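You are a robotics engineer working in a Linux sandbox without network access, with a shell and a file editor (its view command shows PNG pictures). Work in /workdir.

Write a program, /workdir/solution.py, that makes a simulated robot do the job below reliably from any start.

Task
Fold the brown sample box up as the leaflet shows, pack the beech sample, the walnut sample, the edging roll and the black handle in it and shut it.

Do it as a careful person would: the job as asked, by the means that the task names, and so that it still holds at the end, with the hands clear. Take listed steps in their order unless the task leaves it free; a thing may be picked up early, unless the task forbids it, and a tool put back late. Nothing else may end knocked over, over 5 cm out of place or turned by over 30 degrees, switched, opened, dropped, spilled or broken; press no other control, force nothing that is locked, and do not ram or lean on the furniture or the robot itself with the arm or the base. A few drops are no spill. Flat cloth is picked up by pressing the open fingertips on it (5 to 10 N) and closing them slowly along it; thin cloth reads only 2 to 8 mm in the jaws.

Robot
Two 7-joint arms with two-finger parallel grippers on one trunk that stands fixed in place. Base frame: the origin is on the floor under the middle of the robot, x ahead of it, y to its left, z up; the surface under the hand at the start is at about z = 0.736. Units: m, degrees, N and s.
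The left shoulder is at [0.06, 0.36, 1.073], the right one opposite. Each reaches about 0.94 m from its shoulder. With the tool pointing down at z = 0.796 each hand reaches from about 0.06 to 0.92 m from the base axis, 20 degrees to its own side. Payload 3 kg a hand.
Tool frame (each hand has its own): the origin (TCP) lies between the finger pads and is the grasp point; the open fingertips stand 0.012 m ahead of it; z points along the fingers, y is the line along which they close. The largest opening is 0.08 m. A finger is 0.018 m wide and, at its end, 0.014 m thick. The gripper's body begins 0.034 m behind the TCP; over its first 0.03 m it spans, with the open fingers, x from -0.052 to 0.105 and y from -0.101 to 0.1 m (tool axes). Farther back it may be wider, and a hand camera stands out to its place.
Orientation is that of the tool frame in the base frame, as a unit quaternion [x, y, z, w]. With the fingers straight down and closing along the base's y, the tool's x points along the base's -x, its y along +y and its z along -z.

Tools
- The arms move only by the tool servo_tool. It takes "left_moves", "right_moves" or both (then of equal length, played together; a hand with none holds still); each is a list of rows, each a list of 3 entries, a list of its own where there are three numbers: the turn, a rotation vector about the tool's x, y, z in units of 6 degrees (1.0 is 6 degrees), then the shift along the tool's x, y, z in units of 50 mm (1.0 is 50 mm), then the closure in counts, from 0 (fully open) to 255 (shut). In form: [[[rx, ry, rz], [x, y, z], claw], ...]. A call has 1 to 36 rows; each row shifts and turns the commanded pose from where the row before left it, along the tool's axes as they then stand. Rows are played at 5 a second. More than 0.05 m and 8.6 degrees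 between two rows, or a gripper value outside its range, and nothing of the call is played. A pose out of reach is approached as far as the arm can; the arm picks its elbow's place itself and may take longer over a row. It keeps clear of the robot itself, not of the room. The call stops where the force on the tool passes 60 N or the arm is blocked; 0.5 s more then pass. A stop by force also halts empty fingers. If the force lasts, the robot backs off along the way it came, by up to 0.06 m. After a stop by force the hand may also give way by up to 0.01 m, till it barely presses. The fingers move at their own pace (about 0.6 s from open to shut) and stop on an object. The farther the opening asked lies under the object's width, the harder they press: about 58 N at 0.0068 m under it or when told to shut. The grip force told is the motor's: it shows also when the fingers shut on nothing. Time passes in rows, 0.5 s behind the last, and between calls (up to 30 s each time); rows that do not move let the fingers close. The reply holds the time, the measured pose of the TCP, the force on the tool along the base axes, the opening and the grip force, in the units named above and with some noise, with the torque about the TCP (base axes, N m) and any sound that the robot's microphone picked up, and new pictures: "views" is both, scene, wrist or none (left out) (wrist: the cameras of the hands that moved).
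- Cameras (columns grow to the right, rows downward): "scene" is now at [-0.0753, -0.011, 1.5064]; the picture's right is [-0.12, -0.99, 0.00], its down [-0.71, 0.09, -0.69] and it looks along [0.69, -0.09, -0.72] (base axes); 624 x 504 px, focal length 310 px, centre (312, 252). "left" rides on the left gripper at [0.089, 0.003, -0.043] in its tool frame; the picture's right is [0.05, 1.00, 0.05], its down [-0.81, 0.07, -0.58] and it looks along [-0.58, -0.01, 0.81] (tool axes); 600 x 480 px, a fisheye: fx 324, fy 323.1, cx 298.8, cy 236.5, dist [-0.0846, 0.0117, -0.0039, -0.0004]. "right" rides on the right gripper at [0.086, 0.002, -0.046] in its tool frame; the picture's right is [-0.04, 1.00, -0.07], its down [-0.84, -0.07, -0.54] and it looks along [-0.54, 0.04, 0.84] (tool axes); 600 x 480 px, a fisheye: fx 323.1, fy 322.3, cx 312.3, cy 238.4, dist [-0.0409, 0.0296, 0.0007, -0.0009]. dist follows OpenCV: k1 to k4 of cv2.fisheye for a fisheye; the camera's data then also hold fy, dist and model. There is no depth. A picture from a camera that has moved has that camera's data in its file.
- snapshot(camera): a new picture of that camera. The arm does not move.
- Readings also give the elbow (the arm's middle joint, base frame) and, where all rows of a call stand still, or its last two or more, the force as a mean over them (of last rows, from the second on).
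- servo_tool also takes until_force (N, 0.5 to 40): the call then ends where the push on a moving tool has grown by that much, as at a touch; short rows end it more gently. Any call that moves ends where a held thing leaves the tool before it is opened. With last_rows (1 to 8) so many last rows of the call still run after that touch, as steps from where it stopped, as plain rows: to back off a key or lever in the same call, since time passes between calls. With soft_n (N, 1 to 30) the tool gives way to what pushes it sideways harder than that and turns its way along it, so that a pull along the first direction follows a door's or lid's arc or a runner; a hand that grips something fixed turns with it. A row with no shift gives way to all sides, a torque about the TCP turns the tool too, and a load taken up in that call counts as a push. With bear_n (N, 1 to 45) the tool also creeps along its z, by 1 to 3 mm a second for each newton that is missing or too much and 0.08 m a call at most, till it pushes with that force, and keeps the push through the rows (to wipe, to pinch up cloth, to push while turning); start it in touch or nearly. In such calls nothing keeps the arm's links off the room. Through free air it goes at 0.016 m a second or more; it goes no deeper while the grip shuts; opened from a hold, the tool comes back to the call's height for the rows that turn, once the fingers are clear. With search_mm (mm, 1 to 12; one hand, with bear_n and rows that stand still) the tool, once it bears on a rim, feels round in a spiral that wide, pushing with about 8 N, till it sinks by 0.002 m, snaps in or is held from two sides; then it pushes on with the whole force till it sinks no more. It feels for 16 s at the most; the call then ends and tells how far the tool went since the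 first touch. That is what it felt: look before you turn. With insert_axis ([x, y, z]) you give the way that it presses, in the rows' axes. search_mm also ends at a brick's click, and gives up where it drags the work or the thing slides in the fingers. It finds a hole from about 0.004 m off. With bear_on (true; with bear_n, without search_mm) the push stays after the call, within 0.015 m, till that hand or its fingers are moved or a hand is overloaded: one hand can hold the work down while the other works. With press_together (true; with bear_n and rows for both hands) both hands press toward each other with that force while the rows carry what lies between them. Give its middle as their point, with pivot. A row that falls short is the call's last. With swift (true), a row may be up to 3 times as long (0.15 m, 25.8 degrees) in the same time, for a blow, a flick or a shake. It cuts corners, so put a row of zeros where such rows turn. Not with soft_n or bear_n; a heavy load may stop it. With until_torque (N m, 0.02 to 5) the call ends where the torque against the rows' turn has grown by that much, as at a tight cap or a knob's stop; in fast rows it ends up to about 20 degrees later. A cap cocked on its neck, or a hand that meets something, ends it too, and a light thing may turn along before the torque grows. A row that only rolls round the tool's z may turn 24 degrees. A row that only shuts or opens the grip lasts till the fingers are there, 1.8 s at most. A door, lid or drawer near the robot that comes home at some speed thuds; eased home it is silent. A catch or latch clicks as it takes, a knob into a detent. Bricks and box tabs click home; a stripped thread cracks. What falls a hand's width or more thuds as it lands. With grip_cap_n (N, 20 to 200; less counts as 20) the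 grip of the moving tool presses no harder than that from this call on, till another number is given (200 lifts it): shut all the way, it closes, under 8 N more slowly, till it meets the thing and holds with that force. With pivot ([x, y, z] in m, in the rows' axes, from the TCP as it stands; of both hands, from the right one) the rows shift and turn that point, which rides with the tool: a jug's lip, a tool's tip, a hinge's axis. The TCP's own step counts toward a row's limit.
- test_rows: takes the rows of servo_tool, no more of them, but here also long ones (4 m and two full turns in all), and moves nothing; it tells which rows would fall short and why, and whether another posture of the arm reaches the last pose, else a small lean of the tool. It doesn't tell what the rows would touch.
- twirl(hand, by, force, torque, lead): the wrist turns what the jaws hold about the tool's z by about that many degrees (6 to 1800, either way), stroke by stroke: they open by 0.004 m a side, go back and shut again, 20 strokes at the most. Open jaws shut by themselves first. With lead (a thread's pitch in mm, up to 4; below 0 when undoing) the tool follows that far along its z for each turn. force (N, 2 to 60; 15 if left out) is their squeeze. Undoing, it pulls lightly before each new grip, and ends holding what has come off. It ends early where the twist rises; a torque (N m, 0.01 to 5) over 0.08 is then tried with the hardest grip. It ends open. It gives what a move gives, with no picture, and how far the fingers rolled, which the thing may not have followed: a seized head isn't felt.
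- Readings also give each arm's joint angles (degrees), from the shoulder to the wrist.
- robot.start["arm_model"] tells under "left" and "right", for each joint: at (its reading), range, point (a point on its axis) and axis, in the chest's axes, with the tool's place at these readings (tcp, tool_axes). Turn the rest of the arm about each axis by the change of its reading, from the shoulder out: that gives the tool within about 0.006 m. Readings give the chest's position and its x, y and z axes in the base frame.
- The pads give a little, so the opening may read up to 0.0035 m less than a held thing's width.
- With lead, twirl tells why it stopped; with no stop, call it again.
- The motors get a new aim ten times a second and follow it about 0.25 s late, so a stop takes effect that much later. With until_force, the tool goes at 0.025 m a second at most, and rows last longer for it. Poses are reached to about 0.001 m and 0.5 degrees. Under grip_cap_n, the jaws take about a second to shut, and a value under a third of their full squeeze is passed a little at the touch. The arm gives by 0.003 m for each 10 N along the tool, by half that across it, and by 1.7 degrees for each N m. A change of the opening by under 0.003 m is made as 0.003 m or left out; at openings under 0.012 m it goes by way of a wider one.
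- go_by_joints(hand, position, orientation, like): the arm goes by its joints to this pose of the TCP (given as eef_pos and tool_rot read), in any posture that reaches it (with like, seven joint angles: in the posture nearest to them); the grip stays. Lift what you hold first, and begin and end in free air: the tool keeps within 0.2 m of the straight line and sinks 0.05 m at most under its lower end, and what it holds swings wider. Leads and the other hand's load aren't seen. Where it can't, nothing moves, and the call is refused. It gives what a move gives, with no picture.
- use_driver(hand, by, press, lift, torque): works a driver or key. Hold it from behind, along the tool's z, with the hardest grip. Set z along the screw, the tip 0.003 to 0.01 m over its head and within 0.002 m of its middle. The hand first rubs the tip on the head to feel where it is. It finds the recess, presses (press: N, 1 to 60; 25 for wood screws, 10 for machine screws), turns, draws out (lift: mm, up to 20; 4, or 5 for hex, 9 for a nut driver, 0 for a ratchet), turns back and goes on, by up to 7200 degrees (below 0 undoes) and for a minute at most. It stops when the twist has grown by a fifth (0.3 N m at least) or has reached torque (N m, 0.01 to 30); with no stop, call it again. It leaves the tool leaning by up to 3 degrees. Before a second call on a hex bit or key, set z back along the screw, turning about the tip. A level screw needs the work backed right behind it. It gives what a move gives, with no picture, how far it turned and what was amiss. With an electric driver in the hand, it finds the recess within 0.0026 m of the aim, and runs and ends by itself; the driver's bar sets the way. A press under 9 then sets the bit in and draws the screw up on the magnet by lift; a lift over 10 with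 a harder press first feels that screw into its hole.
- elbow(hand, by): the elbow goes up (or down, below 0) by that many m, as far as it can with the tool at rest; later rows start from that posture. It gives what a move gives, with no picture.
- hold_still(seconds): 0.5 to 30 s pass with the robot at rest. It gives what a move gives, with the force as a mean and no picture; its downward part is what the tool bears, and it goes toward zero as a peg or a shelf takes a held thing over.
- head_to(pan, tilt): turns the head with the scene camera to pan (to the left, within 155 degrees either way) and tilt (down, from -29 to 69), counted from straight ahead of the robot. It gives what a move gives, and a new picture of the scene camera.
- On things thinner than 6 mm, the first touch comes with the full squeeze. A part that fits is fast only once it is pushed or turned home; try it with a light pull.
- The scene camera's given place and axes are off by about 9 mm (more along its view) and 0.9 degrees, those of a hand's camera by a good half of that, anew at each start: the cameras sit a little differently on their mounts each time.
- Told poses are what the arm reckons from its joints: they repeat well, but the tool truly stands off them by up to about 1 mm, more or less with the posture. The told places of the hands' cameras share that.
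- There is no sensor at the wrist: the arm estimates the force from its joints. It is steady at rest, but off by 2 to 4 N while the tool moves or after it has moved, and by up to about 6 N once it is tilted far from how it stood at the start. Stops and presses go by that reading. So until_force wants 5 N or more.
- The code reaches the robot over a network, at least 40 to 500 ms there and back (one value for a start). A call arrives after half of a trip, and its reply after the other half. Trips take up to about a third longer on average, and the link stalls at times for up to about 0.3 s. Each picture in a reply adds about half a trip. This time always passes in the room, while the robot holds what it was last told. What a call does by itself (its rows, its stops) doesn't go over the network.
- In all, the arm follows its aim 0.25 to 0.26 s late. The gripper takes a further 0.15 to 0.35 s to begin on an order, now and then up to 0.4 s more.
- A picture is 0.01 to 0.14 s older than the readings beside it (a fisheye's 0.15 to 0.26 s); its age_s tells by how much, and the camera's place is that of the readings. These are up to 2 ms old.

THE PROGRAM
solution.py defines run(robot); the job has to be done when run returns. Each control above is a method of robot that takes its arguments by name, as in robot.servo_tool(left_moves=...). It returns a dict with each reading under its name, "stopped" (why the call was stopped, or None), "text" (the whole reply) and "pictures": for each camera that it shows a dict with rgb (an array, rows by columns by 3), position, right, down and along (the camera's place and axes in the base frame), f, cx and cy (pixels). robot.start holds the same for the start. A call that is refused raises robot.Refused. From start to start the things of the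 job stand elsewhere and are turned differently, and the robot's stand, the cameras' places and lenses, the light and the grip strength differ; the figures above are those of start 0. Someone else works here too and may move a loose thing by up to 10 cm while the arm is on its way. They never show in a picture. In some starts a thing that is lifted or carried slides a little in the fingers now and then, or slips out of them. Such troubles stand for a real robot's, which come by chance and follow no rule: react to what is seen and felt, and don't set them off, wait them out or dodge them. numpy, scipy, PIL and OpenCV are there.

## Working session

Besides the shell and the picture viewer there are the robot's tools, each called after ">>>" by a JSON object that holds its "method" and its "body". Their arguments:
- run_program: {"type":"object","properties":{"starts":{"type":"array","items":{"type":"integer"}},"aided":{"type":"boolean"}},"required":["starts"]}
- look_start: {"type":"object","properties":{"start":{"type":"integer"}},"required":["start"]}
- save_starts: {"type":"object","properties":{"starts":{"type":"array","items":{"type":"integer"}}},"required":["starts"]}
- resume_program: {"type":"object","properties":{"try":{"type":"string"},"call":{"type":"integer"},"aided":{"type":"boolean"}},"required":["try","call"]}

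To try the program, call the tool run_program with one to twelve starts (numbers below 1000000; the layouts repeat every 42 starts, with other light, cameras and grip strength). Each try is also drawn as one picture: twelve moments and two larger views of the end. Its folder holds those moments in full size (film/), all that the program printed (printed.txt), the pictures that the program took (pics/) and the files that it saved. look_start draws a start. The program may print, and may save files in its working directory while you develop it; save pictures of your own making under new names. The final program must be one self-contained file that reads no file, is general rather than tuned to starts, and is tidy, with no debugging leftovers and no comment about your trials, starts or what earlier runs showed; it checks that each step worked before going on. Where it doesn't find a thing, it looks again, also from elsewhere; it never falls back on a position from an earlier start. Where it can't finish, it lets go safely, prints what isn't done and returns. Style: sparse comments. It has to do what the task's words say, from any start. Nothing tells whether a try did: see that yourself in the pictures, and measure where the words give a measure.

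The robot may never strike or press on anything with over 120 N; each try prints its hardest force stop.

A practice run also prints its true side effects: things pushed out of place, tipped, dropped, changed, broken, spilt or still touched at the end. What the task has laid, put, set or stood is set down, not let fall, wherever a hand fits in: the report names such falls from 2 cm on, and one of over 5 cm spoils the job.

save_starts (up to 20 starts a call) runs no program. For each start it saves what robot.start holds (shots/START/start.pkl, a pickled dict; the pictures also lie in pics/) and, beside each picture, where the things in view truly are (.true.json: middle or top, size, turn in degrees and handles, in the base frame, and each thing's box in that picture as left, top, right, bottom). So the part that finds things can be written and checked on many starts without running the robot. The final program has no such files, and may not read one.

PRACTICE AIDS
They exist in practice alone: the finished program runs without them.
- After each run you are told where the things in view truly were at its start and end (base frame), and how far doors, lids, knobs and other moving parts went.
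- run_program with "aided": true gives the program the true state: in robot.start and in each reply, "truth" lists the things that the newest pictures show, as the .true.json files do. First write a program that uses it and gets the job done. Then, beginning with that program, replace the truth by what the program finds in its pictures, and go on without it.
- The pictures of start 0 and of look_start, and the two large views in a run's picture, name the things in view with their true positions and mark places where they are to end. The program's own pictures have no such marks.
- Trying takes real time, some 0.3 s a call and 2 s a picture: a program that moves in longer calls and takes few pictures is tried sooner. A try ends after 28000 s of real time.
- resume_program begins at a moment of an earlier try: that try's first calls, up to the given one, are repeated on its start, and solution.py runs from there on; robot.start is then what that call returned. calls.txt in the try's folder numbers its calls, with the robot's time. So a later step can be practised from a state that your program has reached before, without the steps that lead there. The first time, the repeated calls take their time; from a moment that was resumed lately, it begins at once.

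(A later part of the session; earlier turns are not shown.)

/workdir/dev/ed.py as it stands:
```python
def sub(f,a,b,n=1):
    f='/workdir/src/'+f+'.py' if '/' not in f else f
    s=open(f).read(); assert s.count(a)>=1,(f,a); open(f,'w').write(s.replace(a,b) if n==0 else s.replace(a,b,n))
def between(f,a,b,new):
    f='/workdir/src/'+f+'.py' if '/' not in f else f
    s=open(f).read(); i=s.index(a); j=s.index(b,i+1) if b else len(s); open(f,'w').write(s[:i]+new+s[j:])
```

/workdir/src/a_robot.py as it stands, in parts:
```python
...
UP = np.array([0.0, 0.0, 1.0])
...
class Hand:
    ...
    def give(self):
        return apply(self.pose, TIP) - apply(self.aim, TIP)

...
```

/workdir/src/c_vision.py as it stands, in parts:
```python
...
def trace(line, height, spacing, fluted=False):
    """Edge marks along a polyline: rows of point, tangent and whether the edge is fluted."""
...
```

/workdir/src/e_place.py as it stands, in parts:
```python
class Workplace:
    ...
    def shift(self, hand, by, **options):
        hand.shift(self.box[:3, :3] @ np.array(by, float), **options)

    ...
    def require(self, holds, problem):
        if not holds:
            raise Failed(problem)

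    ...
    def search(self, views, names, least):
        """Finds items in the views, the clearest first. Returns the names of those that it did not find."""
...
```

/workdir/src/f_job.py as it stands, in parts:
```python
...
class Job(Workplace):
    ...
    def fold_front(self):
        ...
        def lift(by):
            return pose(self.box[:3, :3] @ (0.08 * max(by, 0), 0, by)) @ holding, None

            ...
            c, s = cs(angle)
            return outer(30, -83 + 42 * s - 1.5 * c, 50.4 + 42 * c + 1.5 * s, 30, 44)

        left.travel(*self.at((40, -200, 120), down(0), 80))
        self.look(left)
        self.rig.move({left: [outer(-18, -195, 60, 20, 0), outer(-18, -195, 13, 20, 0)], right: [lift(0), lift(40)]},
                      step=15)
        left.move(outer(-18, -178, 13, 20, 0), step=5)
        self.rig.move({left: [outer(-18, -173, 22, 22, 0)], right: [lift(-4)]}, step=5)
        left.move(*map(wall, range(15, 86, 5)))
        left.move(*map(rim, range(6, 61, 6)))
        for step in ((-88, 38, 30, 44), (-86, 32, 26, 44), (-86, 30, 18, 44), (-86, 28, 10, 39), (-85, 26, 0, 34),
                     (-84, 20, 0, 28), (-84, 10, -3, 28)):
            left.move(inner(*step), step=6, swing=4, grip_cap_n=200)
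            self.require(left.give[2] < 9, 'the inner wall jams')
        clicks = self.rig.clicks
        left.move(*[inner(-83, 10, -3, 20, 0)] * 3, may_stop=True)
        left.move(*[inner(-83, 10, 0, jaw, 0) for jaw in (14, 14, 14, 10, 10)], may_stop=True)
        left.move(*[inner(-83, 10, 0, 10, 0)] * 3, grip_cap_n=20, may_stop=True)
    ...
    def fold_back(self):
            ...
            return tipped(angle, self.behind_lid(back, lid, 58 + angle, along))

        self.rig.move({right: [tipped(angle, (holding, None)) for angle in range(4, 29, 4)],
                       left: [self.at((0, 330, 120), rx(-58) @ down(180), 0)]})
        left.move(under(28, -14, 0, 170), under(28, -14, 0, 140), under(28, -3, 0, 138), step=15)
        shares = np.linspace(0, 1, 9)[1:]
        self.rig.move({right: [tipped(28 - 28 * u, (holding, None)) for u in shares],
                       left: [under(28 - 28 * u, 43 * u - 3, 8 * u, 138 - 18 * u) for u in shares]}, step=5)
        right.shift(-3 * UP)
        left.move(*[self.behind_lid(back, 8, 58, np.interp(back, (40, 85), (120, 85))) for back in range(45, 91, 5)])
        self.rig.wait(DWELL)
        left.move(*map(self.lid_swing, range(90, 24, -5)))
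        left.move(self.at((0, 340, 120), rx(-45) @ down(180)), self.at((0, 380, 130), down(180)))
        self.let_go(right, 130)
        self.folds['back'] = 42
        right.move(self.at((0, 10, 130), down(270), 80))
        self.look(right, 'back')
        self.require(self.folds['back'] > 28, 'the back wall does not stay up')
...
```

```bash
cd /workdir; cat dev/t; cat src/z_dev.py
```

```text
#!/bin/bash
awk -v a=$2 -v b=$3 '$1>=a && $1<=b && !($2=="view" && NF==4)' /workdir/runs/0${1/_/_start}/trace.txt | sed 's/ servo t[0-9]*//' | cut -c1-${4:-130}


# ---------------------------------------------------------------- development only
import os, pickle, time, glob, traceback, sys
from scipy.spatial import cKDTree
sys.path.insert(0,'/workdir'); sys.path.insert(0,'/workdir/dev')
from lib import true_pose
np.set_printoptions(precision=1,suppress=True,linewidth=200)
LOG=['log.txt']
def log(*a):
    with open(LOG[0],'a') as f: print(*a,file=f)
TN={'right side':('side',1),'left side':('side',-1),'right front ear':('ear',1,-1),'left front ear':('ear',-1,-1),'right back ear':('ear',1,1),'left back ear':('ear',-1,1),'front wall':'front','wall top':'top','inner wall':'inner','back wall':'back','lid':'lid','right lid wing':('wing',1),'left lid wing':('wing',-1),'lid flap':'flap'}
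def short(k): return k if isinstance(k,str) else k[0]+''.join('+' if v>0 else '-' for v in k[1:])
def true_item(t,z):
    s=1000*np.array(t['size']); s=(s[1],s[2],s[0]) if 'handle' in t['name'] else (s[1],s[0],s[2])
    return Block(pose((*(1000*np.array(t['centre'][:2])),z),rz(t['yaw']+90)),s)
def stand_block(x,y,yaw,z): return Block(pose((x,y,z),rz(yaw)@ry(27),(-100,0,0)),(200,420,297))
def true_stand(t,z):
    yaw=t['yaw']+90; c,s=cs(yaw); return stand_block(1000*t['centre'][0]-96*c,1000*t['centre'][1]-96*s,yaw,z)
def arm_balls(h,q):
    T,P,A=h.forward(q); f=A[4]*np.sign(A[4]@(P[4]-P[3])); z=T[:3,2]
    side=A[5]*np.sign(A[5]@np.cross(P[6]-P[5],z))*-h.side
    seg=lambda a,b,r:np.c_[np.linspace(a,b,6),np.full(6,r)]
    G=apply(T,gripper_points(h.jaw))[::3]
    return np.r_[seg(P[3]-A[3]*60,P[3]+A[3]*60,60),seg(P[4]-f*310,P[4]-f*210,60),seg(P[4]-f*200+side*60,P[4]+side*85,35),seg(P[5]-side*10,P[5]+side*70,50),seg(P[6]-z*150,P[6]-z*20,47)]
NARROW=np.concatenate([shell(*b) for b in BODY[:3]+BRACKET])
def gpts(j): return np.concatenate([NARROW]+[shell(*b) for b in finger_blocks(j)])
class DevRig(Rig):
    def __init__(s,robot):
        super().__init__(robot); s.n=0; s.T={}; s.seen={}; s.old={}; s.worst={}; s.note(robot.start); s.job=None; s.trace=[]
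    def note(s,rep):
        for t in rep.get('truth') or []: s.T[t['name']]=t; s.seen[t['name']]=s.n
        if rep.get('truth'): s.trep=rep
    def true_folds(s): return {v:s.T['brown sample box '+k]['now'] for k,v in TN.items() if s.seen.get('brown sample box '+k)==s.n}
    def call(s,tool,**kw):
        s.n+=1; rep=super().call(tool,**kw); s.note(rep)
        for l in rep['text'].split('\n'):
            if 'out of reach' in l and 'short by' in l: log('  !',s.n,l[:10],l[58:170])
            if 'heard' in l and 'click, click' not in l: log('  !',s.n,l[:100])
        if rep.get('stopped') and s.n>20: log('  !',s.n,'STOP',rep['stopped'][11:70].replace('the force on the tool changed by as muc','touch'))
        if s.job:
            j=s.job; R=j.box[:3,:3].T; out='%d %s %s t%.0f'%(s.n,[f.name for f in traceback.extract_stack() if f.name not in('call','move','shift','grip','wait','<lambda>')][-1],tool[:5],s.reply['time_s'])
            def ch(k,v,tol):
                if k in s.old and np.max(np.abs(np.array(v)-s.old[k]))<tol: return False
                s.old[k]=np.array(v); return True
            out+=''.join(' %s=%.0f'%(short(k),v) for k,v in s.true_folds().items() if ch(k,v,1.5))
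            if s.seen.get('brown sample box')==s.n:
                t=s.T['brown sample box']; v=[*apply(inverse(j.box),1000*np.array(t['centre'])),wrap(t['yaw']-j.yaw),t['tilt']]
                if ch('box',v,1.5): out+=' box %.0f %.0f %.0f y%.0f t%.0f'%tuple(v)
            for h in (s.left,s.right):
                if ch(h.name+'e',R@h.give,1.2): out+=' %s:e %.1f %.1f %.1f'%(h.name[0],*(R@h.give))
                if ch(h.name+'F',R@h.force,4): out+=' %s:F %.0f %.0f %.0f'%(h.name[0],*(R@h.force))
                if ch(h.name+'g',h.gap,0.4) and abs(h.gap-h.jaw)>1.8: out+=' %s:g%.1f'%(h.name[0],h.gap)
            with open(LOG[0].replace('log','trace'),'a') as f: print(out,file=f)
            a,b=arm_balls(s.left,s.left.joints),arm_balls(s.right,s.right.joints)
            s.low('arms',(np.linalg.norm(a[:,None,:3]-b[None,:,:3],axis=2)-a[:,3:]-b[:,3]).min())
            for h in (s.left,s.right): s.low('elbow',(h.forward(h.joints)[1][3][2]-j.box[2,3])/5); s.low('q5',-abs(h.joints[4]))
        return rep
    def low(s,k,v):
        if v<s.worst.get(k,(1e9,))[0]: s.worst[k]=(round(float(v)),s.n)
    def move(s,paths,**kw):
        if s.job:
            cur={h:(h.aim,h.jaw) for h in (s.left,s.right)}
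            for i in range(max(map(len,paths.values()))):
                new=dict(cur)
                for h,p in paths.items(): w=p[min(i,len(p)-1)]; new[h]=(w[0],cur[h][1] if w[1] is None else w[1])
                n=1+int(max(np.linalg.norm(new[h][0][:3,3]-cur[h][0][:3,3])+2*np.linalg.norm(turn_vector((inverse(new[h][0])@cur[h][0])[:3,:3])) for h in cur)/40)
                for t in np.linspace(0,1,n+1)[1:]:
                    G=[apply(blend(cur[h][0],new[h][0],t),gpts(new[h][1])[::2]) for h in cur]
                    if np.linalg.norm(G[0].mean(0)-G[1].mean(0))<300: s.low('grips',cKDTree(G[0]).query(G[1],distance_upper_bound=40)[0].min().clip(0,99))
                    for g in G:
                        s.low('body',g[:len(NARROW)//2,2].min()-s.job.box[2,3])
                        if s.job.stand: s.low('stand',s.job.stand.distance(g))
                        if s.job.items and 'pack' not in s.job.stage and 'room' not in s.job.stage and 'shut' not in s.job.stage: s.low('items',clearance(g,s.job.items.values()))
                cur=new
        return super().move(paths,**kw)
RealRig=Rig; Rig=DevRig
class DevJob(Job):
    stage=''; res=[]; panels=()
    def view(s,hand=None):
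        v=super().view(hand); rig=s.rig; kind=[f.name for f in traceback.extract_stack() if f.name not in('view','<listcomp>','<lambda>')][-1]
        pic=dict(v.lens,rgb=cv2.imencode('.png',v.lens['rgb'])[1]); os.makedirs('looks',exist_ok=True); s.truth=rig.trep['truth'] if rig.seen and max(rig.seen.values())==rig.n else None
        pickle.dump(dict(kind=kind,stage=s.stage,hand=hand and hand.name,pic=pic,panels=s.panels,card=hand and hand.card_colour,mount=v.mount,poses={h.name:(h.pose,h.gap) for h in (s.left,s.right)},box=s.box,folds=dict(s.folds),items={k:(b.frame,b.size) for k,b in s.items.items()},truth=s.truth,T=rig.T),open('looks/%03d.pkl'%rig.n,'wb'))
        return v
    def box_err(s):
        x=s.truth and true_pose(dict(truth=s.truth))
        if x is None: return np.zeros(3)
        d=inverse(s.on_bench(1000*x[0],1000*x[1],x[2]))@s.box; return np.array([*d[:2,3],heading(d)])
    def look(s,hand,*panels):
        old=s.box; s.panels=panels; r=super().look(hand,*panels); e=s.box_err(); d=inverse(old)@s.box; f=s.rig.true_folds()
        if np.hypot(*d[:2,3])>8 or abs(heading(d))>3: log('  ',s.rig.n,'box moved',d[:2,3],round(heading(d),1))
        if np.hypot(*e[:2])>3.5 or abs(e[2])>1.3: log('  !',s.rig.n,'look err',e)
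        if HELP and s.truth:
            s.folds.update({k:f[k] for k in panels if k in f})
            if np.hypot(*e[:2])>4: s.box=s.box@inverse(pose((*e[:2],0),rz(e[2])))
        return r
    def measure_fold(s,v,k,*a):
        r=super().measure_fold(v,k,*a); f=s.rig.true_folds()
        if abs(r-f.get(k,r))>5 or k=='lid' or r<35: s.res+=['%s=%.0f'%(short(k),r)+('/%.0f'%f[k] if k in f else '')]
        return r
    def survey(s):
        super().survey(); t=s.rig.T.get('brown sample box')
        s.res=(['z %.1f'%(s.box[2,3]-1000*t['foot_top_z'][0]),s.box_err()] if t else [])
    def item_err(s,name,tag):
        if name not in s.rig.T: return
        t=true_item(s.rig.T[name],s.box[2,3]); e=inverse(t.frame)@s.items[name].frame; a=0 if 'sample' not in name else wrap(heading(e),0,180)
        if np.hypot(*e[:2,3])>(6 if tag=='see' else 12) or abs(a)>8: log('  !',s.rig.n,tag,name,'err',e[:2,3],round(a))
    def sees_item(s,hand,name):
        s.panels=name; r=super().sees_item(hand,name)
        if not r: log('  !',s.rig.n,name,'not seen')
        s.item_err(name,'see'); return r
    def search(s,views,names,least):
        m=super().search(views,names,least)
        if m: log('  !',s.rig.n,'missing',m)
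        for n in names:
            if n not in m: s.item_err(n,'search')
        return m
    def release(s,hand,T):
        n=s.rig.n; super().release(hand,T)
        if s.rig.n-n>4: log('  !',n,'clung',s.rig.n-n)
    def stand_back(s):
        log('  FAILED',s.rig.n,sys.exc_info()[1])
        for c in ('scene','left','right'): s.rig.call('snapshot',camera=c)
        if not RETRY: raise RuntimeError('stop')
        super().stand_back()
HELP=False; RETRY=True
def run(robot,cls=None,until=None):
    job=(cls or DEVJOB)(robot); rig=job.rig; rig.job=job; first=0; t0=time.time(); st=robot.start
    key=lambda r:np.r_[r['left_eef_pos'],r['right_eef_pos'],r['time_s']/1000]
    if st['time_s']>1:
        d,f=min(((pickle.load(open(f,'rb')),f) for f in glob.glob('/workdir/runs/*/ck_*.pkl')),key=lambda x:np.linalg.norm(x[0]['key']-key(st)))
        log('resumed',f); first=d['step']; rig.n=d['n']; rig.T=d['T']; rig.clicks=d['clicks']
        job.__dict__.update(d['job']); job.items={k:Block(*v) for k,v in d['items'].items()}; job.stand=Block(*d['stand'])
        for h in (job.left,job.right): h.aim,h.jaw,h.mount,h.card_colour=d[h.name]
    for i,(name,step) in enumerate(job.steps()):
        if i<first: continue
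        if i>(until or UNTIL): break
        job.stage=name; job.res=[]; rig.worst={}; err=None
        try: err=job.attempt(step)
        except RuntimeError as e: err=e
        except Failed as e: err=e
        except Exception: err=traceback.format_exc()
        lim=dict(arms=25,grips=8,body=10,stand=8,items=6,elbow=50,q5=-130)
        log(i,name[-14:],'c%d t%.0f'%(rig.n+1,rig.reply['time_s']),*job.res,*['%s%s'%(k,v) for k,v in rig.worst.items() if v[0]<lim[k]])
        if err:
            log('FAILED',err)
            for c in ('scene','left','right'): rig.call('snapshot',camera=c)
            break
        rig.wait(0.5)
        if LOG[0]=='log.txt': pickle.dump(dict(key=key(rig.reply),step=i+1,n=rig.n,T=rig.T,clicks=rig.clicks,job={k:v for k,v in job.__dict__.items() if k not in('rig','left','right','hands','items','stand','bench_views')},items={k:(v.frame,v.size) for k,v in job.items.items()},stand=(job.stand.frame,job.stand.size),**{h.name:(h.aim,h.jaw,h.mount,h.card_colour) for h in (job.left,job.right)}),open('ck_%d.pkl'%i,'wb'))
    log('real %.0f'%(time.time()-t0))
DEVJOB=DevJob; UNTIL=99
```

```bash
cd /workdir; cat runs/066_start103/log.txt | head -30; grep -n "fold_front" runs/066_start103/trace.txt | head -14 | cut -c1-170; echo; grep "fold_back" runs/066_start95/trace.txt | cut -c1-170
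```

```text
0 ing the things c43 t83 z 0.5 [ 0.4 -0.9  0. ]
1 making room c67 t144
2 ding the sides c99 t212
3 ding the sides c141 t299
4 lding the ears c164 t348
5 lding the ears c187 t396
6 lding the ears c210 t447
7 lding the ears c232 t496
  FAILED 274 the tabs did not click home
8 the front wall c326 t677 grips(7, 310)
9  the lid wings c368 t761
10  the lid wings c396 t822
11 g the lid flap c437 t905
12  the back wall c458 t953
13 e beech sample c483 t997
14  walnut sample c507 t1036
15 he edging roll c531 t1076
16 e black handle c555 t1115
  ! 585 look err [-0.7  3.6  0.1]
17 utting the box c587 t1188 lid=90/92
real 1301
255:255 fold_front servo t545 side-=82 back=-2 box 5 2 14 y0 t6
256:256 fold_front servo t546 side-=84 box 3 4 13 y0 t6 l:e 1.1 -2.1 -0.6 l:F -0 -4 -1 r:e -0.8 1.5 -1.4
257:257 fold_front servo t549 side-=91 front=6 top=7 inner=6 back=0 box 2 3 2 y1 t0 l:e 1.2 -3.9 2.0 l:F 0 -9 -3 r:e 0.7 0.9 21.7 r:F -2 17 47
258:258 fold_front servo t554 front=-0 top=5 inner=-2 l:e 0.2 0.5 -1.1 l:F -0 -1 -2
259:259 fold_front servo t557 r:e 0.7 -0.6 21.4 r:F -1 11 46
260:260 fold_front servo t558 box 1 1 2 y1 t0
261:261 fold_front servo t559
262:262 fold_front servo t560 l:e 0.5 -0.8 -0.1
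263:263 fold_front servo t562
264:264 fold_front servo t564 r:F -2 7 43
265:265 fold_front servo t565 r:e 0.4 -1.9 21.1 r:g2.2
266:266 fold_front servo t567
267:267 fold_front servo t568 ear+-=94 l:g3.0
268:268 fold_front servo t570 ear+-=90 l:F 1 3 -3

453 fold_back servo t834 box -1 -19 3 y0 t1 r:g1.9
454 fold_back servo t836
455 fold_back servo t840 box 3 -3 2 y0 t0 r:e 3.5 -1.9 11.6 r:F -2 -11 25
456 fold_back servo t840 r:e 3.5 -1.8 14.6 r:F -5 -12 32
457 fold_back servo t843
458 fold_back hold_ t851
459 fold_back servo t854
460 fold_back servo t857
463 fold_back servo t862
487 fold_back servo t904 back=-2 box 0 -10 42 y-0 t28
488 fold_back servo t906
489 fold_back servo t910 back=36 lid=13 box 1 0 4 y-0 t1
490 fold_back servo t911 r:e 0.2 0.1 4.4 r:F -4 -0 6
491 fold_back servo t914 back=90 lid=9 box 1 0 2 y-0 t0
492 fold_back hold_ t922
493 fold_back servo t925 back=42 lid=0
494 fold_back servo t928
497 fold_back servo t932
```

```bash
cd /workdir; python3 - <<'E'
import glob,re
# right-hand give z at the end of the lift/tip sequences
for f in sorted(glob.glob('runs/06[0-9]_start*/trace.txt'))+sorted(glob.glob('runs/05[5-7]_start*/trace.txt')):
    e=None; k={'fold_front':[], 'fold_back':[]}
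    for l in open(f):
        m=re.search(r'r:e (\S+) (\S+) (\S+)',l)
        if m: e=float(m[3])
        w=l.split()[1]
        if w in k: k[w].append(e)
    if k['fold_front']: print(f[5:17],k['fold_front'][:4],k['fold_back'][:6])
E
```

```text
066_start100 [-0.2, -0.2, 3.4, 3.4] [-0.6, -0.6, -0.6, 3.3, 3.3, 3.3]
066_start103 [-0.8, -1.4, 21.7, 21.7] [-0.0, -0.0, -0.0, 3.0, 3.0, 3.0]
066_start106 [-1.3, -1.3, 3.3, 3.3] [-1.2, -1.2, 0.2, 3.0, 3.0, 3.0]
066_start115 [0.4, 0.4, 4.6, 4.6] [0.1, 0.1, 0.1, 3.8, 3.8, 3.8]
066_start116 [-0.4, -1.2, 3.0, 3.0] [0.1, 0.1, 0.1, 3.8, 3.8, 3.8]
066_start119 [0.1, 0.1, 4.4, 4.4] [0.9, 0.9, 0.9, 4.3, 4.3, 4.3]
066_start120 [0.5, 0.5, 4.3, 4.3] [-0.1, -0.1, -0.1, 3.8, 3.8, 3.8]
066_start91/ [-0.1, -0.1, 4.4, 4.4] [-0.5, -0.5, -0.5, 3.2, 3.2, 3.2]
066_start95/ [0.3, 0.3, 4.8, 4.8] [-0.4, -0.4, 11.6, 14.6, 14.6, 14.6]
055_start0/t [-0.3, -0.3, 4.3, 4.3] [-0.7, -0.7, -0.7, 3.3, 3.3, 3.3]
055_start15/ [-0.7, -0.7, 3.2, 3.2] [-0.8, -0.8, -0.8, 2.6, 2.6, 2.6]
055_start2/t [-0.3, -0.3, 3.1, 3.1] [0.5, 0.5, 0.5, 3.8, 3.8, 3.8]
055_start21/ [-1.7, -1.7, 2.8, 2.8] [-1.0, -1.0, 0.3, 3.2, 3.2, 3.2]
055_start3/t [0.1, 0.1, 4.4, 4.4] [-0.0, -0.0, -0.0, 3.4, 3.4, 3.4]
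055_start9/t [-1.0, -1.0, 3.0, 3.0] [-0.1, -0.1, -0.1, 3.9, 3.9, 3.9]
056_start18/ [-0.5, -0.5, 3.2, 3.2] []
056_start26/ [-1.2, -1.2, 3.5, 3.6] [0.1, 0.1, 10.9, 13.9, 13.9, 13.9]
056_start3/t [-1.3, -1.3, 3.0, 3.0] [0.4, 0.4, 0.4, 3.4, 3.4, 3.4]
056_start33/ [0.3, 0.3, 4.5, 4.5] [-0.7, -0.5, -0.5, 3.4, 3.4, 3.4]
056_start40/ [-0.1, -0.8, 3.3, 3.3] [-0.5, -0.5, -0.5, 3.1, 3.1, 3.1]
057_start43/ [-1.5, -1.5, 3.4, 3.4] [-0.4, -0.4, -0.4, 3.1, 3.1, 3.1]
057_start46/ [0.8, 0.8, 4.5, 4.5] [-1.0, -1.0, -1.0, 2.9, 2.9, 2.9]
057_start47/ [-0.7, -0.1, 3.6, 3.6] [-1.1, -1.1, -1.1, 2.4, 2.4, 2.4]
057_start50/ [-0.4, -0.4, 3.3, 3.3] [0.1, 0.1, 0.1, 3.6, 3.6, 3.6]
057_start52/ [-0.9, -0.9, 3.3, 3.3] [-0.6, -0.6, 0.7, 3.7, 3.7, 3.7]
057_start59/ [-1.2, -1.2, 3.5, 3.5] [0.2, 0.2, 0.0, 3.0, 3.0, 3.0]
057_start65/ [-0.2, -0.2, 3.7, 3.7] [0.1, 0.1, 0.1, 3.2, 3.2, 3.2]
057_start66/ [-1.4, -1.4, 3.6, 3.6] [-0.8, -0.8, -0.8, 2.7, 2.7, 2.7]
057_start67/ [-0.7, -0.7, 3.3, 3.3] [-0.0, -0.0, -0.0, 2.7, 2.7, 2.7]
```

```bash
cd /workdir; grep "fold_back" runs/056_start26/trace.txt | cut -c1-150 | head -12; python3 - <<'E'
import sys; sys.path.insert(0,'dev')
from ed import *
sub('f_job',"""right: [lift(-4)]}, step=5)
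""","""right: [lift(-4)]}, step=5)
        self.require(right.give[2] < 12, 'the box slid in the fingers')
""")
sub('f_job',"""        right.shift(-3 * UP)
""","""        self.require(right.give[2] < 8, 'the box slid in the fingers')
        right.shift(-3 * UP)
""")
E
dev/build "RETRY=True"
```

```text
433 fold_back servo t905 box -1 -8 12 y-0 t8
434 fold_back servo t908
435 fold_back servo t912 box 2 9 2 y-0 t0 r:e 3.0 1.4 10.9 r:F -0 -2 24
436 fold_back servo t913 r:e 3.2 1.5 13.9 r:F -3 -3 30
437 fold_back servo t916
438 fold_back hold_ t924
439 fold_back servo t927
440 fold_back servo t930
443 fold_back servo t935
466 fold_back servo t981 back=-2 box 0 -11 41 y-1 t28
467 fold_back servo t984 l:e 0.5 0.7 -0.5
468 fold_back servo t988 lid=13 box 0 -0 3 y-1 t1 l:F -2 3 -0
```

>>> {"method": "run_program", "body": {"starts": [118,121,122,123,125,135,144,147,149], "aided": true}}

```text
start 118: the program ran to its end; ended at 1153 s after 599 calls; force stops 0; side effects: none; picture: runs/067_start118/film.png
truly, at the start (base frame, m): brown sample box middle [0.662, -0.063, 0.736], turned 105.0 degrees; beech sample middle [0.855, -0.215, 0.744], turned -124.0 degrees; brown sample box inside top [0.661, -0.064, 0.738], turned 105.0 degrees; walnut sample middle [0.622, -0.313, 0.744], turned 12.0 degrees; edging roll middle [0.803, -0.357, 0.744], turned -124.0 degrees; black handle middle [0.665, -0.276, 0.741], turned -166.0 degrees; brown sample box right back ear middle [0.531, 0.017, 0.736], turned to 0.0 degrees (shut 90.0, open 0.0); brown sample box right lid wing middle [0.433, -0.02, 0.736], turned to 0.0 degrees (shut 90.0, open 0.0); brown sample box back wall middle [0.56, -0.091, 0.736], turned to -0.0 degrees (shut 90.0, open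 0.0); brown sample box right side middle [0.633, 0.044, 0.736], turned to 0.0 degrees (shut 90.0, open 0.0); aerial coupler middle [0.526, -0.593, 0.754], turned -92.0 degrees; brown sample box lid middle [0.462, -0.117, 0.736], turned to 0.0 degrees (shut 90.0, open 0.0); large grommet cover middle [0.596, -0.607, 0.753], turned -92.0 degrees; brown sample box left lid wing middle [0.485, -0.215, 0.736], turned to 0.0 degrees (shut 90.0, open 0.0); brown sample box lid flap middle [0.369, -0.142, 0.736], turned to 0.0 degrees (shut 90.0, open 0.0); brown sample box left back ear middle [0.589, -0.198, 0.736], turned to 0.0 degrees (shut 90.0, open 0.0)
truly, at the end (base frame, m): brown sample box middle [0.547, 0.066, 0.736], turned 9.0 degrees; aerial coupler middle [0.526, -0.593, 0.754], turned -92.0 degrees; large grommet cover middle [0.596, -0.607, 0.753], turned -92.0 degrees; large grommet middle [0.681, -0.61, 0.75], turned -92.0 degrees
truly, parts that move: brown sample box right back ear turns from 90 (shut) to 0 (open) degrees: 0 at the start, -56.8 to 154.9 on the way, 89.5 at the end; brown sample box right lid wing turns from 90 (shut) to 0 (open) degrees: 0 at the start, 0 to 157.1 on the way, 92.4 at the end; brown sample box back wall turns from 90 (shut) to 0 (open) degrees: -0 at the start, -2 to 90.6 on the way, 88.2 at the end; brown sample box right side turns from 90 (shut) to 0 (open) degrees: 0 at the start, 0 to 154.1 on the way, 90 at the end; brown sample box lid turns from 90 (shut) to 0 (open) degrees: 0 at the start, -0.8 to 91.2 on the way, 91.2 at the end; brown sample box left lid wing turns from 90 (shut) to 0 (open) degrees: 0 at the start, 0 to 154.4 on the way, 90.5 at the end; brown sample box lid flap turns from 90 (shut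) to 0 (open) degrees: 0 at the start, 0 to 104.4 on the way, 88.5 at the end; brown sample box left back ear turns from 90 (shut) to 0 (open) degrees: 0 at the start, -55.9 to 155 on the way, 89.4 at the end

start 121: the program ran to its end; ended at 1180 s after 599 calls; force stops 2, the hardest at 60 N; side effects: none; picture: runs/067_start121/film.png
truly, at the start (base frame, m): brown sample box middle [0.568, 0.213, 0.743], turned -11.0 degrees; beech sample middle [0.519, -0.021, 0.75], turned -96.0 degrees; brown sample box inside top [0.568, 0.215, 0.744], turned -11.0 degrees; walnut sample middle [0.769, -0.123, 0.75], turned 1.0 degrees; edging roll middle [0.679, -0.106, 0.751], turned 156.0 degrees; black handle middle [0.643, -0.233, 0.747], turned 2.0 degrees; brown sample box right side middle [0.677, 0.192, 0.743], turned to 0.0 degrees (shut 90.0, open 0.0); brown sample box back wall middle [0.588, 0.318, 0.743], turned to -0.0 degrees (shut 90.0, open 0.0); brown sample box right back ear middle [0.697, 0.296, 0.743], turned to 0.0 degrees (shut 90.0, open 0.0); brown sample box front wall middle [0.548, 0.109, 0.743], turned to -0.0 degrees (shut 90.0, open 0.0); brown sample box left side middle [0.459, 0.234, 0.743], turned to 0.0 degrees (shut 90.0, open 0.0); brown sample box right front ear middle [0.657, 0.087, 0.743], turned to -0.0 degrees (shut 90.0, open 0.0); brown sample box wall top middle [0.543, 0.081, 0.743], turned to -0.0 degrees (shut 90.0, open 0.0); large grommet middle [0.64, -0.467, 0.756], turned -90.0 degrees; brown sample box left back ear middle [0.479, 0.338, 0.743], turned to 0.0 degrees (shut 90.0, open 0.0); large grommet cover middle [0.555, -0.467, 0.759], turned -90.0 degrees
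truly, at the end (base frame, m): brown sample box middle [0.548, 0.067, 0.743], turned 9.0 degrees; aerial coupler middle [0.485, -0.454, 0.76], turned -90.0 degrees; large grommet cover middle [0.555, -0.467, 0.759], turned -90.0 degrees; large grommet middle [0.64, -0.467, 0.756], turned -90.0 degrees
truly, parts that move: brown sample box right side turns from 90 (shut) to 0 (open) degrees: 0 at the start, 0 to 153.2 on the way, 90.7 at the end; brown sample box back wall turns from 90 (shut) to 0 (open) degrees: -0 at the start, -1.9 to 90.6 on the way, 87.4 at the end; brown sample box right back ear turns from 90 (shut) to 0 (open) degrees: 0 at the start, -53.6 to 155 on the way, 89.5 at the end; brown sample box front wall turns from 90 (shut) to 0 (open) degrees: -0 at the start, -0 to 91 on the way, 89.4 at the end; brown sample box left side turns from 90 (shut) to 0 (open) degrees: 0 at the start, 0 to 154.5 on the way, 89.5 at the end; brown sample box right front ear turns from 90 (shut) to 0 (open) degrees: -0 at the start, -53.7 to 148.5 on the way, 89.6 at the end; brown sample box wall top turns from 90 (shut) to 0 (open) degrees: -0 at the start, -0 to 97.8 on the way, 90.8 at the end; brown sample box left back ear turns from 90 (shut) to 0 (open) degrees: 0 at the start, -58.2 to 155.9 on the way, 89.4 at the end

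start 122: the program ran to its end; ended at 1117 s after 620 calls; force stops 0; side effects: none; picture: runs/067_start122/film.png
truly, at the start (base frame, m): brown sample box middle [0.622, 0.219, 0.739], turned 33.0 degrees; beech sample middle [0.61, -0.021, 0.746], turned -22.0 degrees; brown sample box inside top [0.621, 0.221, 0.74], turned 33.0 degrees; walnut sample middle [0.495, -0.07, 0.746], turned -141.0 degrees; edging roll middle [0.646, -0.157, 0.747], turned 109.0 degrees; black handle middle [0.703, -0.049, 0.744], turned 126.0 degrees; brown sample box back wall middle [0.565, 0.309, 0.739], turned to -0.0 degrees (shut 90.0, open 0.0); brown sample box left back ear middle [0.472, 0.248, 0.739], turned to 0.0 degrees (shut 90.0, open 0.0); brown sample box lid middle [0.51, 0.394, 0.739], turned to 0.0 degrees (shut 90.0, open 0.0); brown sample box left lid wing middle [0.423, 0.341, 0.739], turned to 0.0 degrees (shut 90.0, open 0.0); aerial coupler middle [0.593, -0.47, 0.756], turned -84.0 degrees; large grommet cover middle [0.664, -0.475, 0.755], turned -84.0 degrees; brown sample box left side middle [0.529, 0.159, 0.739], turned to 0.0 degrees (shut 90.0, open 0.0); brown sample box right back ear middle [0.658, 0.368, 0.739], turned to 0.0 degrees (shut 90.0, open 0.0); large grommet middle [0.748, -0.466, 0.752], turned -84.0 degrees; brown sample box right lid wing middle [0.593, 0.451, 0.739], turned to 0.0 degrees (shut 90.0, open 0.0)
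truly, at the end (base frame, m): brown sample box middle [0.546, 0.065, 0.739], turned 10.0 degrees; brown sample box inside top [0.546, 0.066, 0.74], turned 10.0 degrees; aerial coupler middle [0.593, -0.47, 0.756], turned -84.0 degrees; large grommet cover middle [0.664, -0.475, 0.755], turned -84.0 degrees; large grommet middle [0.748, -0.466, 0.752], turned -84.0 degrees
truly, parts that move: brown sample box back wall turns from 90 (shut) to 0 (open) degrees: -0 at the start, -2 to 90.5 on the way, 87.4 at the end; brown sample box left back ear turns from 90 (shut) to 0 (open) degrees: 0 at the start, -56.1 to 152.7 on the way, 89.4 at the end; brown sample box lid turns from 90 (shut) to 0 (open) degrees: 0 at the start, -0.8 to 92.2 on the way, 92.2 at the end; brown sample box left lid wing turns from 90 (shut) to 0 (open) degrees: 0 at the start, 0 to 156.5 on the way, 92.5 at the end; brown sample box left side turns from 90 (shut) to 0 (open) degrees: 0 at the start, 0 to 153.9 on the way, 89.8 at the end; brown sample box right back ear turns from 90 (shut) to 0 (open) degrees: 0 at the start, -52 to 153.9 on the way, 89.4 at the end; brown sample box right lid wing turns from 90 (shut) to 0 (open) degrees: 0 at the start, 0 to 156.3 on the way, 92.4 at the end; brown sample box lid flap turns from 90 (shut) to 0 (open) degrees: 0 at the start, 0 to 109 on the way, 87.4 at the end

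start 123: the program ran to its end; ended at 701 s after 402 calls; force stops 0; side effects: none; picture: runs/067_start123/film.png
truly, at the start (base frame, m): brown sample box middle [0.559, 0.1, 0.75], turned 18.0 degrees; beech sample middle [0.752, -0.258, 0.758], turned -124.0 degrees; brown sample box inside top [0.558, 0.101, 0.752], turned 18.0 degrees; walnut sample middle [0.623, -0.312, 0.758], turned 61.0 degrees; edging roll middle [0.489, -0.311, 0.759], turned -6.0 degrees; black handle middle [0.581, -0.157, 0.755], turned -65.0 degrees; brown sample box right side middle [0.665, 0.133, 0.75], turned to 0.0 degrees (shut 90.0, open 0.0); brown sample box right back ear middle [0.633, 0.234, 0.75], turned to 0.0 degrees (shut 90.0, open 0.0); brown sample box back wall middle [0.527, 0.201, 0.75], turned to -0.0 degrees (shut 90.0, open 0.0); brown sample box right front ear middle [0.697, 0.031, 0.75], turned to -0.0 degrees (shut 90.0, open 0.0); brown sample box front wall middle [0.591, -0.002, 0.75], turned to -0.0 degrees (shut 90.0, open 0.0); brown sample box wall top middle [0.599, -0.028, 0.75], turned to -0.0 degrees (shut 90.0, open 0.0); brown sample box left side middle [0.453, 0.066, 0.75], turned to 0.0 degrees (shut 90.0, open 0.0); brown sample box inner wall middle [0.608, -0.054, 0.75], turned to 0.0 degrees (shut 90.0, open 0.0); aerial coupler middle [0.475, -0.561, 0.768], turned -93.0 degrees; brown sample box left back ear middle [0.421, 0.167, 0.75], turned to 0.0 degrees (shut 90.0, open 0.0)
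truly, at the end (base frame, m): brown sample box middle [0.496, 0.137, 0.751], turned 128.0 degrees; beech sample middle [0.752, -0.258, 0.758], turned -124.0 degrees; brown sample box inside top [0.495, 0.135, 0.752], turned 128.0 degrees; walnut sample middle [0.623, -0.312, 0.758], turned 61.0 degrees; edging roll middle [0.489, -0.311, 0.759], turned -6.0 degrees; black handle middle [0.581, -0.157, 0.755], turned -65.0 degrees; aerial coupler middle [0.475, -0.561, 0.768], turned -93.0 degrees; large grommet cover middle [0.544, -0.577, 0.767], turned -93.0 degrees; large grommet middle [0.629, -0.582, 0.764], turned -93.0 degrees; brown sample box right front ear middle [0.523, 0.231, 0.776], turned to 86.6 degrees (shut 90.0, open 0.0); brown sample box right side middle [0.442, 0.205, 0.775], turned to 88.7 degrees (shut 90.0, open 0.0); brown sample box inner wall middle [0.601, 0.219, 0.78], turned to 45.9 degrees (shut 90.0, open 0.0)
truly, parts that move: brown sample box right side turns from 90 (shut) to 0 (open) degrees: 0 at the start, 0 to 154.1 on the way, 88.7 at the end; brown sample box right back ear turns from 90 (shut) to 0 (open) degrees: 0 at the start, -56.6 to 155.3 on the way, 90.4 at the end; brown sample box back wall turns from 90 (shut) to 0 (open) degrees: -0 at the start, -2.1 to 2.1 on the way, -0 at the end; brown sample box right front ear turns from 90 (shut) to 0 (open) degrees: -0 at the start, -56.6 to 147.7 on the way, 86.6 at the end; brown sample box front wall turns from 90 (shut) to 0 (open) degrees: -0 at the start, -27.3 to 90.8 on the way, 0 at the end; brown sample box wall top turns from 90 (shut) to 0 (open) degrees: -0 at the start, -0 to 112.3 on the way, 48 at the end; brown sample box left side turns from 90 (shut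) to 0 (open) degrees: 0 at the start, 0 to 153.9 on the way, 90.1 at the end; brown sample box inner wall turns from 90 (shut) to 0 (open) degrees: 0 at the start, 0 to 78.4 on the way, 45.9 at the end

start 125: the program ran to its end; ended at 791 s after 471 calls; force stops 1, the hardest at 64 N; side effects: none; picture: runs/067_start125/film.png
truly, at the start (base frame, m): brown sample box middle [0.633, 0.256, 0.744], turned 23.0 degrees; beech sample middle [0.586, 0.042, 0.752], turned -174.0 degrees; brown sample box inside top [0.632, 0.257, 0.746], turned 23.0 degrees; walnut sample middle [0.787, 0.012, 0.752], turned -89.0 degrees; edging roll middle [0.642, -0.089, 0.752], turned 82.0 degrees; black handle middle [0.696, -0.008, 0.749], turned 46.0 degrees; brown sample box left back ear middle [0.49, 0.309, 0.744], turned to 0.0 degrees (shut 90.0, open 0.0); brown sample box left side middle [0.531, 0.212, 0.744], turned to 0.0 degrees (shut 90.0, open 0.0); brown sample box left front ear middle [0.573, 0.113, 0.744], turned to -0.0 degrees (shut 90.0, open 0.0); brown sample box left lid wing middle [0.458, 0.41, 0.744], turned to 0.0 degrees (shut 90.0, open 0.0); brown sample box back wall middle [0.591, 0.353, 0.744], turned to -0.0 degrees (shut 90.0, open 0.0); brown sample box lid middle [0.552, 0.446, 0.744], turned to 0.0 degrees (shut 90.0, open 0.0); brown sample box front wall middle [0.675, 0.158, 0.744], turned to -0.0 degrees (shut 90.0, open 0.0); brown sample box inner wall middle [0.696, 0.107, 0.744], turned to 0.0 degrees (shut 90.0, open 0.0); brown sample box wall top middle [0.686, 0.132, 0.744], turned to -0.0 degrees (shut 90.0, open 0.0); aerial coupler middle [0.544, -0.394, 0.761], turned -85.0 degrees
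truly, at the end (base frame, m): brown sample box middle [0.514, 0.146, 0.744], turned 125.0 degrees; beech sample middle [0.545, -0.141, 0.752], turned -135.0 degrees; brown sample box inside top [0.513, 0.145, 0.746], turned 125.0 degrees; walnut sample middle [0.784, -0.113, 0.752], turned -44.0 degrees; edging roll middle [0.661, -0.125, 0.752], turned 65.0 degrees; black handle middle [0.715, -0.186, 0.749], turned 0.0 degrees; aerial coupler middle [0.544, -0.394, 0.761], turned -85.0 degrees; large grommet cover middle [0.615, -0.401, 0.76], turned -85.0 degrees; large grommet middle [0.7, -0.394, 0.757], turned -85.0 degrees; brown sample box right front ear middle [0.546, 0.239, 0.769], turned to 87.7 degrees (shut 90.0, open 0.0); brown sample box right side middle [0.465, 0.217, 0.769], turned to 88.9 degrees (shut 90.0, open 0.0); brown sample box inner wall middle [0.615, 0.217, 0.771], turned to 64.9 degrees (shut 90.0, open 0.0)
truly, parts that move: brown sample box left back ear turns from 90 (shut) to 0 (open) degrees: 0 at the start, -58.3 to 155.2 on the way, 90.8 at the end; brown sample box left side turns from 90 (shut) to 0 (open) degrees: 0 at the start, 0 to 154.6 on the way, 90 at the end; brown sample box left front ear turns from 90 (shut) to 0 (open) degrees: -0 at the start, -58.4 to 149.6 on the way, 87.9 at the end; brown sample box left lid wing turns from 90 (shut) to 0 (open) degrees: 0 at the start, 0 to 5 on the way, 1.2 at the end; brown sample box back wall turns from 90 (shut) to 0 (open) degrees: -0 at the start, -3.2 to 17.6 on the way, 1.6 at the end; brown sample box lid turns from 90 (shut) to 0 (open) degrees: 0 at the start, -1.8 to 0.2 on the way, -1.7 at the end; brown sample box front wall turns from 90 (shut) to 0 (open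) degrees: -0 at the start, -37.1 to 90.8 on the way, 0.1 at the end; brown sample box inner wall turns from 90 (shut) to 0 (open) degrees: 0 at the start, 0 to 110.8 on the way, 64.9 at the end

start 135: the program ran to its end; ended at 1086 s after 593 calls; force stops 0; side effects: none; picture: runs/067_start135/film.png
truly, at the start (base frame, m): brown sample box middle [0.645, 0.31, 0.744], turned 20.0 degrees; beech sample middle [0.509, -0.046, 0.752], turned -12.0 degrees; brown sample box inside top [0.644, 0.312, 0.745], turned 20.0 degrees; walnut sample middle [0.672, -0.044, 0.752], turned -61.0 degrees; edging roll middle [0.493, 0.079, 0.751], turned 45.0 degrees; black handle middle [0.738, -0.127, 0.748], turned -166.0 degrees; brown sample box left side middle [0.54, 0.271, 0.744], turned to 0.0 degrees (shut 90.0, open 0.0); brown sample box left back ear middle [0.504, 0.371, 0.744], turned to 0.0 degrees (shut 90.0, open 0.0); brown sample box left front ear middle [0.578, 0.171, 0.744], turned to -0.0 degrees (shut 90.0, open 0.0); brown sample box back wall middle [0.608, 0.41, 0.744], turned to -0.0 degrees (shut 90.0, open 0.0); brown sample box front wall middle [0.682, 0.21, 0.744], turned to -0.0 degrees (shut 90.0, open 0.0); brown sample box left lid wing middle [0.477, 0.472, 0.744], turned to 0.0 degrees (shut 90.0, open 0.0); brown sample box wall top middle [0.691, 0.184, 0.744], turned to -0.0 degrees (shut 90.0, open 0.0); brown sample box inner wall middle [0.701, 0.159, 0.744], turned to 0.0 degrees (shut 90.0, open 0.0); brown sample box lid middle [0.572, 0.504, 0.744], turned to 0.0 degrees (shut 90.0, open 0.0); brown sample box right side middle [0.749, 0.349, 0.744], turned to 0.0 degrees (shut 90.0, open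 0.0)
truly, at the end (base frame, m): brown sample box middle [0.545, 0.065, 0.744], turned 10.0 degrees; aerial coupler middle [0.578, -0.41, 0.761], turned -84.0 degrees; large grommet cover middle [0.649, -0.415, 0.76], turned -84.0 degrees; large grommet middle [0.734, -0.406, 0.757], turned -84.0 degrees
truly, parts that move: brown sample box left side turns from 90 (shut) to 0 (open) degrees: 0 at the start, 0 to 153.3 on the way, 89.9 at the end; brown sample box left back ear turns from 90 (shut) to 0 (open) degrees: 0 at the start, -53.8 to 153 on the way, 89.4 at the end; brown sample box left front ear turns from 90 (shut) to 0 (open) degrees: -0 at the start, -53.8 to 149.6 on the way, 89.6 at the end; brown sample box back wall turns from 90 (shut) to 0 (open) degrees: -0 at the start, -1.9 to 90.5 on the way, 87.4 at the end; brown sample box front wall turns from 90 (shut) to 0 (open) degrees: -0 at the start, -0 to 91 on the way, 89.4 at the end; brown sample box left lid wing turns from 90 (shut) to 0 (open) degrees: 0 at the start, 0 to 156 on the way, 92.2 at the end; brown sample box wall top turns from 90 (shut) to 0 (open) degrees: -0 at the start, -0 to 97.6 on the way, 90.1 at the end; brown sample box inner wall turns from 90 (shut) to 0 (open) degrees: 0 at the start, 0 to 112.4 on the way, 89.1 at the end

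start 144: the program ran to its end; ended at 1145 s after 621 calls; force stops 1, the hardest at 60 N; side effects: none; picture: runs/067_start144/film.png
truly, at the start (base frame, m): brown sample box middle [0.539, 0.189, 0.748], turned 13.0 degrees; beech sample middle [0.819, -0.05, 0.755], turned 68.0 degrees; brown sample box inside top [0.538, 0.191, 0.749], turned 13.0 degrees; walnut sample middle [0.728, 0.04, 0.755], turned -133.0 degrees; edging roll middle [0.538, -0.088, 0.757], turned -100.0 degrees; black handle middle [0.679, -0.188, 0.752], turned -79.0 degrees; brown sample box back wall middle [0.514, 0.293, 0.748], turned to -0.0 degrees (shut 90.0, open 0.0); brown sample box right back ear middle [0.623, 0.317, 0.748], turned to 0.0 degrees (shut 90.0, open 0.0); brown sample box lid middle [0.492, 0.391, 0.748], turned to 0.0 degrees (shut 90.0, open 0.0); brown sample box right side middle [0.647, 0.214, 0.748], turned to 0.0 degrees (shut 90.0, open 0.0); brown sample box right lid wing middle [0.589, 0.417, 0.748], turned to 0.0 degrees (shut 90.0, open 0.0); brown sample box left back ear middle [0.407, 0.267, 0.748], turned to 0.0 degrees (shut 90.0, open 0.0); brown sample box left side middle [0.43, 0.164, 0.748], turned to 0.0 degrees (shut 90.0, open 0.0); brown sample box left lid wing middle [0.393, 0.371, 0.748], turned to 0.0 degrees (shut 90.0, open 0.0); brown sample box front wall middle [0.563, 0.086, 0.748], turned to -0.0 degrees (shut 90.0, open 0.0); brown sample box lid flap middle [0.47, 0.485, 0.748], turned to 0.0 degrees (shut 90.0, open 0.0)
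truly, at the end (base frame, m): brown sample box middle [0.543, 0.065, 0.748], turned 9.0 degrees; aerial coupler middle [0.566, -0.481, 0.765], turned -84.0 degrees; large grommet cover middle [0.637, -0.486, 0.764], turned -84.0 degrees; large grommet middle [0.722, -0.476, 0.761], turned -84.0 degrees
truly, parts that move: brown sample box back wall turns from 90 (shut) to 0 (open) degrees: -0 at the start, -2 to 90.6 on the way, 87.4 at the end; brown sample box right back ear turns from 90 (shut) to 0 (open) degrees: 0 at the start, -48.6 to 154.4 on the way, 89.5 at the end; brown sample box lid turns from 90 (shut) to 0 (open) degrees: 0 at the start, -0.8 to 92 on the way, 92 at the end; brown sample box right side turns from 90 (shut) to 0 (open) degrees: 0 at the start, 0 to 151.8 on the way, 90.8 at the end; brown sample box right lid wing turns from 90 (shut) to 0 (open) degrees: 0 at the start, 0 to 155.5 on the way, 92 at the end; brown sample box left back ear turns from 90 (shut) to 0 (open) degrees: 0 at the start, -55.9 to 155.1 on the way, 89.4 at the end; brown sample box left side turns from 90 (shut) to 0 (open) degrees: 0 at the start, 0 to 153.8 on the way, 89.7 at the end; brown sample box left lid wing turns from 90 (shut) to 0 (open) degrees: 0 at the start, 0 to 154.6 on the way, 91.4 at the end

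start 147: the program ran to its end; ended at 1017 s after 591 calls; force stops 0; side effects: none; picture: runs/067_start147/film.png
truly, at the start (base frame, m): brown sample box middle [0.664, 0.164, 0.736], turned 49.0 degrees; beech sample middle [0.64, -0.154, 0.744], turned 100.0 degrees; brown sample box inside top [0.662, 0.165, 0.738], turned 49.0 degrees; walnut sample middle [0.859, -0.021, 0.744], turned -130.0 degrees; edging roll middle [0.636, -0.044, 0.744], turned -147.0 degrees; black handle middle [0.759, -0.015, 0.744], turned -48.0 degrees; brown sample box right lid wing middle [0.571, 0.378, 0.736], turned to 0.0 degrees (shut 90.0, open 0.0); brown sample box right back ear middle [0.657, 0.317, 0.736], turned to 0.0 degrees (shut 90.0, open 0.0); brown sample box lid middle [0.507, 0.3, 0.736], turned to 0.0 degrees (shut 90.0, open 0.0); brown sample box back wall middle [0.584, 0.234, 0.736], turned to 0.0 degrees (shut 90.0, open 0.0); brown sample box lid flap middle [0.435, 0.364, 0.736], turned to 0.0 degrees (shut 90.0, open 0.0); brown sample box right side middle [0.737, 0.248, 0.736], turned to -0.0 degrees (shut 90.0, open 0.0); brown sample box left lid wing middle [0.439, 0.226, 0.736], turned to 0.0 degrees (shut 90.0, open 0.0); brown sample box left back ear middle [0.511, 0.15, 0.736], turned to 0.0 degrees (shut 90.0, open 0.0); brown sample box left front ear middle [0.672, 0.01, 0.736], turned to -0.0 degrees (shut 90.0, open 0.0); aerial coupler middle [0.606, -0.434, 0.753], turned -85.0 degrees
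truly, at the end (base frame, m): brown sample box middle [0.544, 0.065, 0.736], turned 11.0 degrees; aerial coupler middle [0.606, -0.434, 0.753], turned -85.0 degrees; large grommet cover middle [0.677, -0.439, 0.752], turned -85.0 degrees; large grommet middle [0.762, -0.431, 0.749], turned -85.0 degrees
truly, parts that move: brown sample box right lid wing turns from 90 (shut) to 0 (open) degrees: 0 at the start, 0 to 156.5 on the way, 92.3 at the end; brown sample box right back ear turns from 90 (shut) to 0 (open) degrees: 0 at the start, -52.9 to 152.3 on the way, 89.4 at the end; brown sample box lid turns from 90 (shut) to 0 (open) degrees: 0 at the start, -0.8 to 91.7 on the way, 91.7 at the end; brown sample box back wall turns from 90 (shut) to 0 (open) degrees: 0 at the start, -1.9 to 90.5 on the way, 87.3 at the end; brown sample box lid flap turns from 90 (shut) to 0 (open) degrees: 0 at the start, 0 to 104.8 on the way, 87.8 at the end; brown sample box right side turns from 90 (shut) to 0 (open) degrees: -0 at the start, -0 to 153 on the way, 90.2 at the end; brown sample box left lid wing turns from 90 (shut) to 0 (open) degrees: 0 at the start, 0 to 156.7 on the way, 92.4 at the end; brown sample box left back ear turns from 90 (shut) to 0 (open) degrees: 0 at the start, -52.5 to 151.7 on the way, 89.4 at the end

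start 149: the program ran to its end; ended at 988 s after 563 calls; force stops 0; side effects: none; picture: runs/067_start149/film.png
truly, at the start (base frame, m): brown sample box middle [0.71, 0.0, 0.74], turned -14.0 degrees; beech sample middle [0.531, -0.37, 0.748], turned 174.0 degrees; brown sample box inside top [0.711, 0.002, 0.742], turned -14.0 degrees; walnut sample middle [0.707, -0.427, 0.748], turned 120.0 degrees; edging roll middle [0.775, -0.346, 0.749], turned 97.0 degrees; black handle middle [0.628, -0.273, 0.744], turned 62.0 degrees; brown sample box left side middle [0.603, 0.028, 0.74], turned to 0.0 degrees (shut 90.0, open 0.0); brown sample box left back ear middle [0.629, 0.13, 0.74], turned to 0.0 degrees (shut 90.0, open 0.0); brown sample box left front ear middle [0.576, -0.076, 0.74], turned to -0.0 degrees (shut 90.0, open 0.0); brown sample box back wall middle [0.737, 0.103, 0.74], turned to -0.0 degrees (shut 90.0, open 0.0); brown sample box front wall middle [0.684, -0.103, 0.74], turned to -0.0 degrees (shut 90.0, open 0.0); brown sample box wall top middle [0.677, -0.13, 0.74], turned to -0.0 degrees (shut 90.0, open 0.0); brown sample box inner wall middle [0.67, -0.156, 0.74], turned to 0.0 degrees (shut 90.0, open 0.0); brown sample box right side middle [0.818, -0.028, 0.74], turned to 0.0 degrees (shut 90.0, open 0.0); brown sample box left lid wing middle [0.665, 0.229, 0.74], turned to 0.0 degrees (shut 90.0, open 0.0); brown sample box lid middle [0.762, 0.201, 0.74], turned to 0.0 degrees (shut 90.0, open 0.0)
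truly, at the end (base frame, m): brown sample box middle [0.547, 0.066, 0.74], turned 9.0 degrees; aerial coupler middle [0.572, -0.65, 0.757], turned -92.0 degrees; large grommet cover middle [0.642, -0.665, 0.756], turned -92.0 degrees; large grommet middle [0.726, -0.668, 0.753], turned -92.0 degrees
truly, parts that move: brown sample box left side turns from 90 (shut) to 0 (open) degrees: 0 at the start, 0 to 154.3 on the way, 89.1 at the end; brown sample box left back ear turns from 90 (shut) to 0 (open) degrees: 0 at the start, -57.3 to 154.8 on the way, 89.4 at the end; brown sample box left front ear turns from 90 (shut) to 0 (open) degrees: -0 at the start, -57.3 to 150.6 on the way, 89.6 at the end; brown sample box back wall turns from 90 (shut) to 0 (open) degrees: -0 at the start, -1.9 to 90.5 on the way, 87.5 at the end; brown sample box front wall turns from 90 (shut) to 0 (open) degrees: -0 at the start, -0.9 to 91 on the way, 89.5 at the end; brown sample box wall top turns from 90 (shut) to 0 (open) degrees: -0 at the start, -1.4 to 97.9 on the way, 82.9 at the end; brown sample box inner wall turns from 90 (shut) to 0 (open) degrees: 0 at the start, -1.5 to 111.9 on the way, 96.2 at the end; brown sample box right side turns from 90 (shut) to 0 (open) degrees: 0 at the start, 0 to 152.6 on the way, 90.2 at the end
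```

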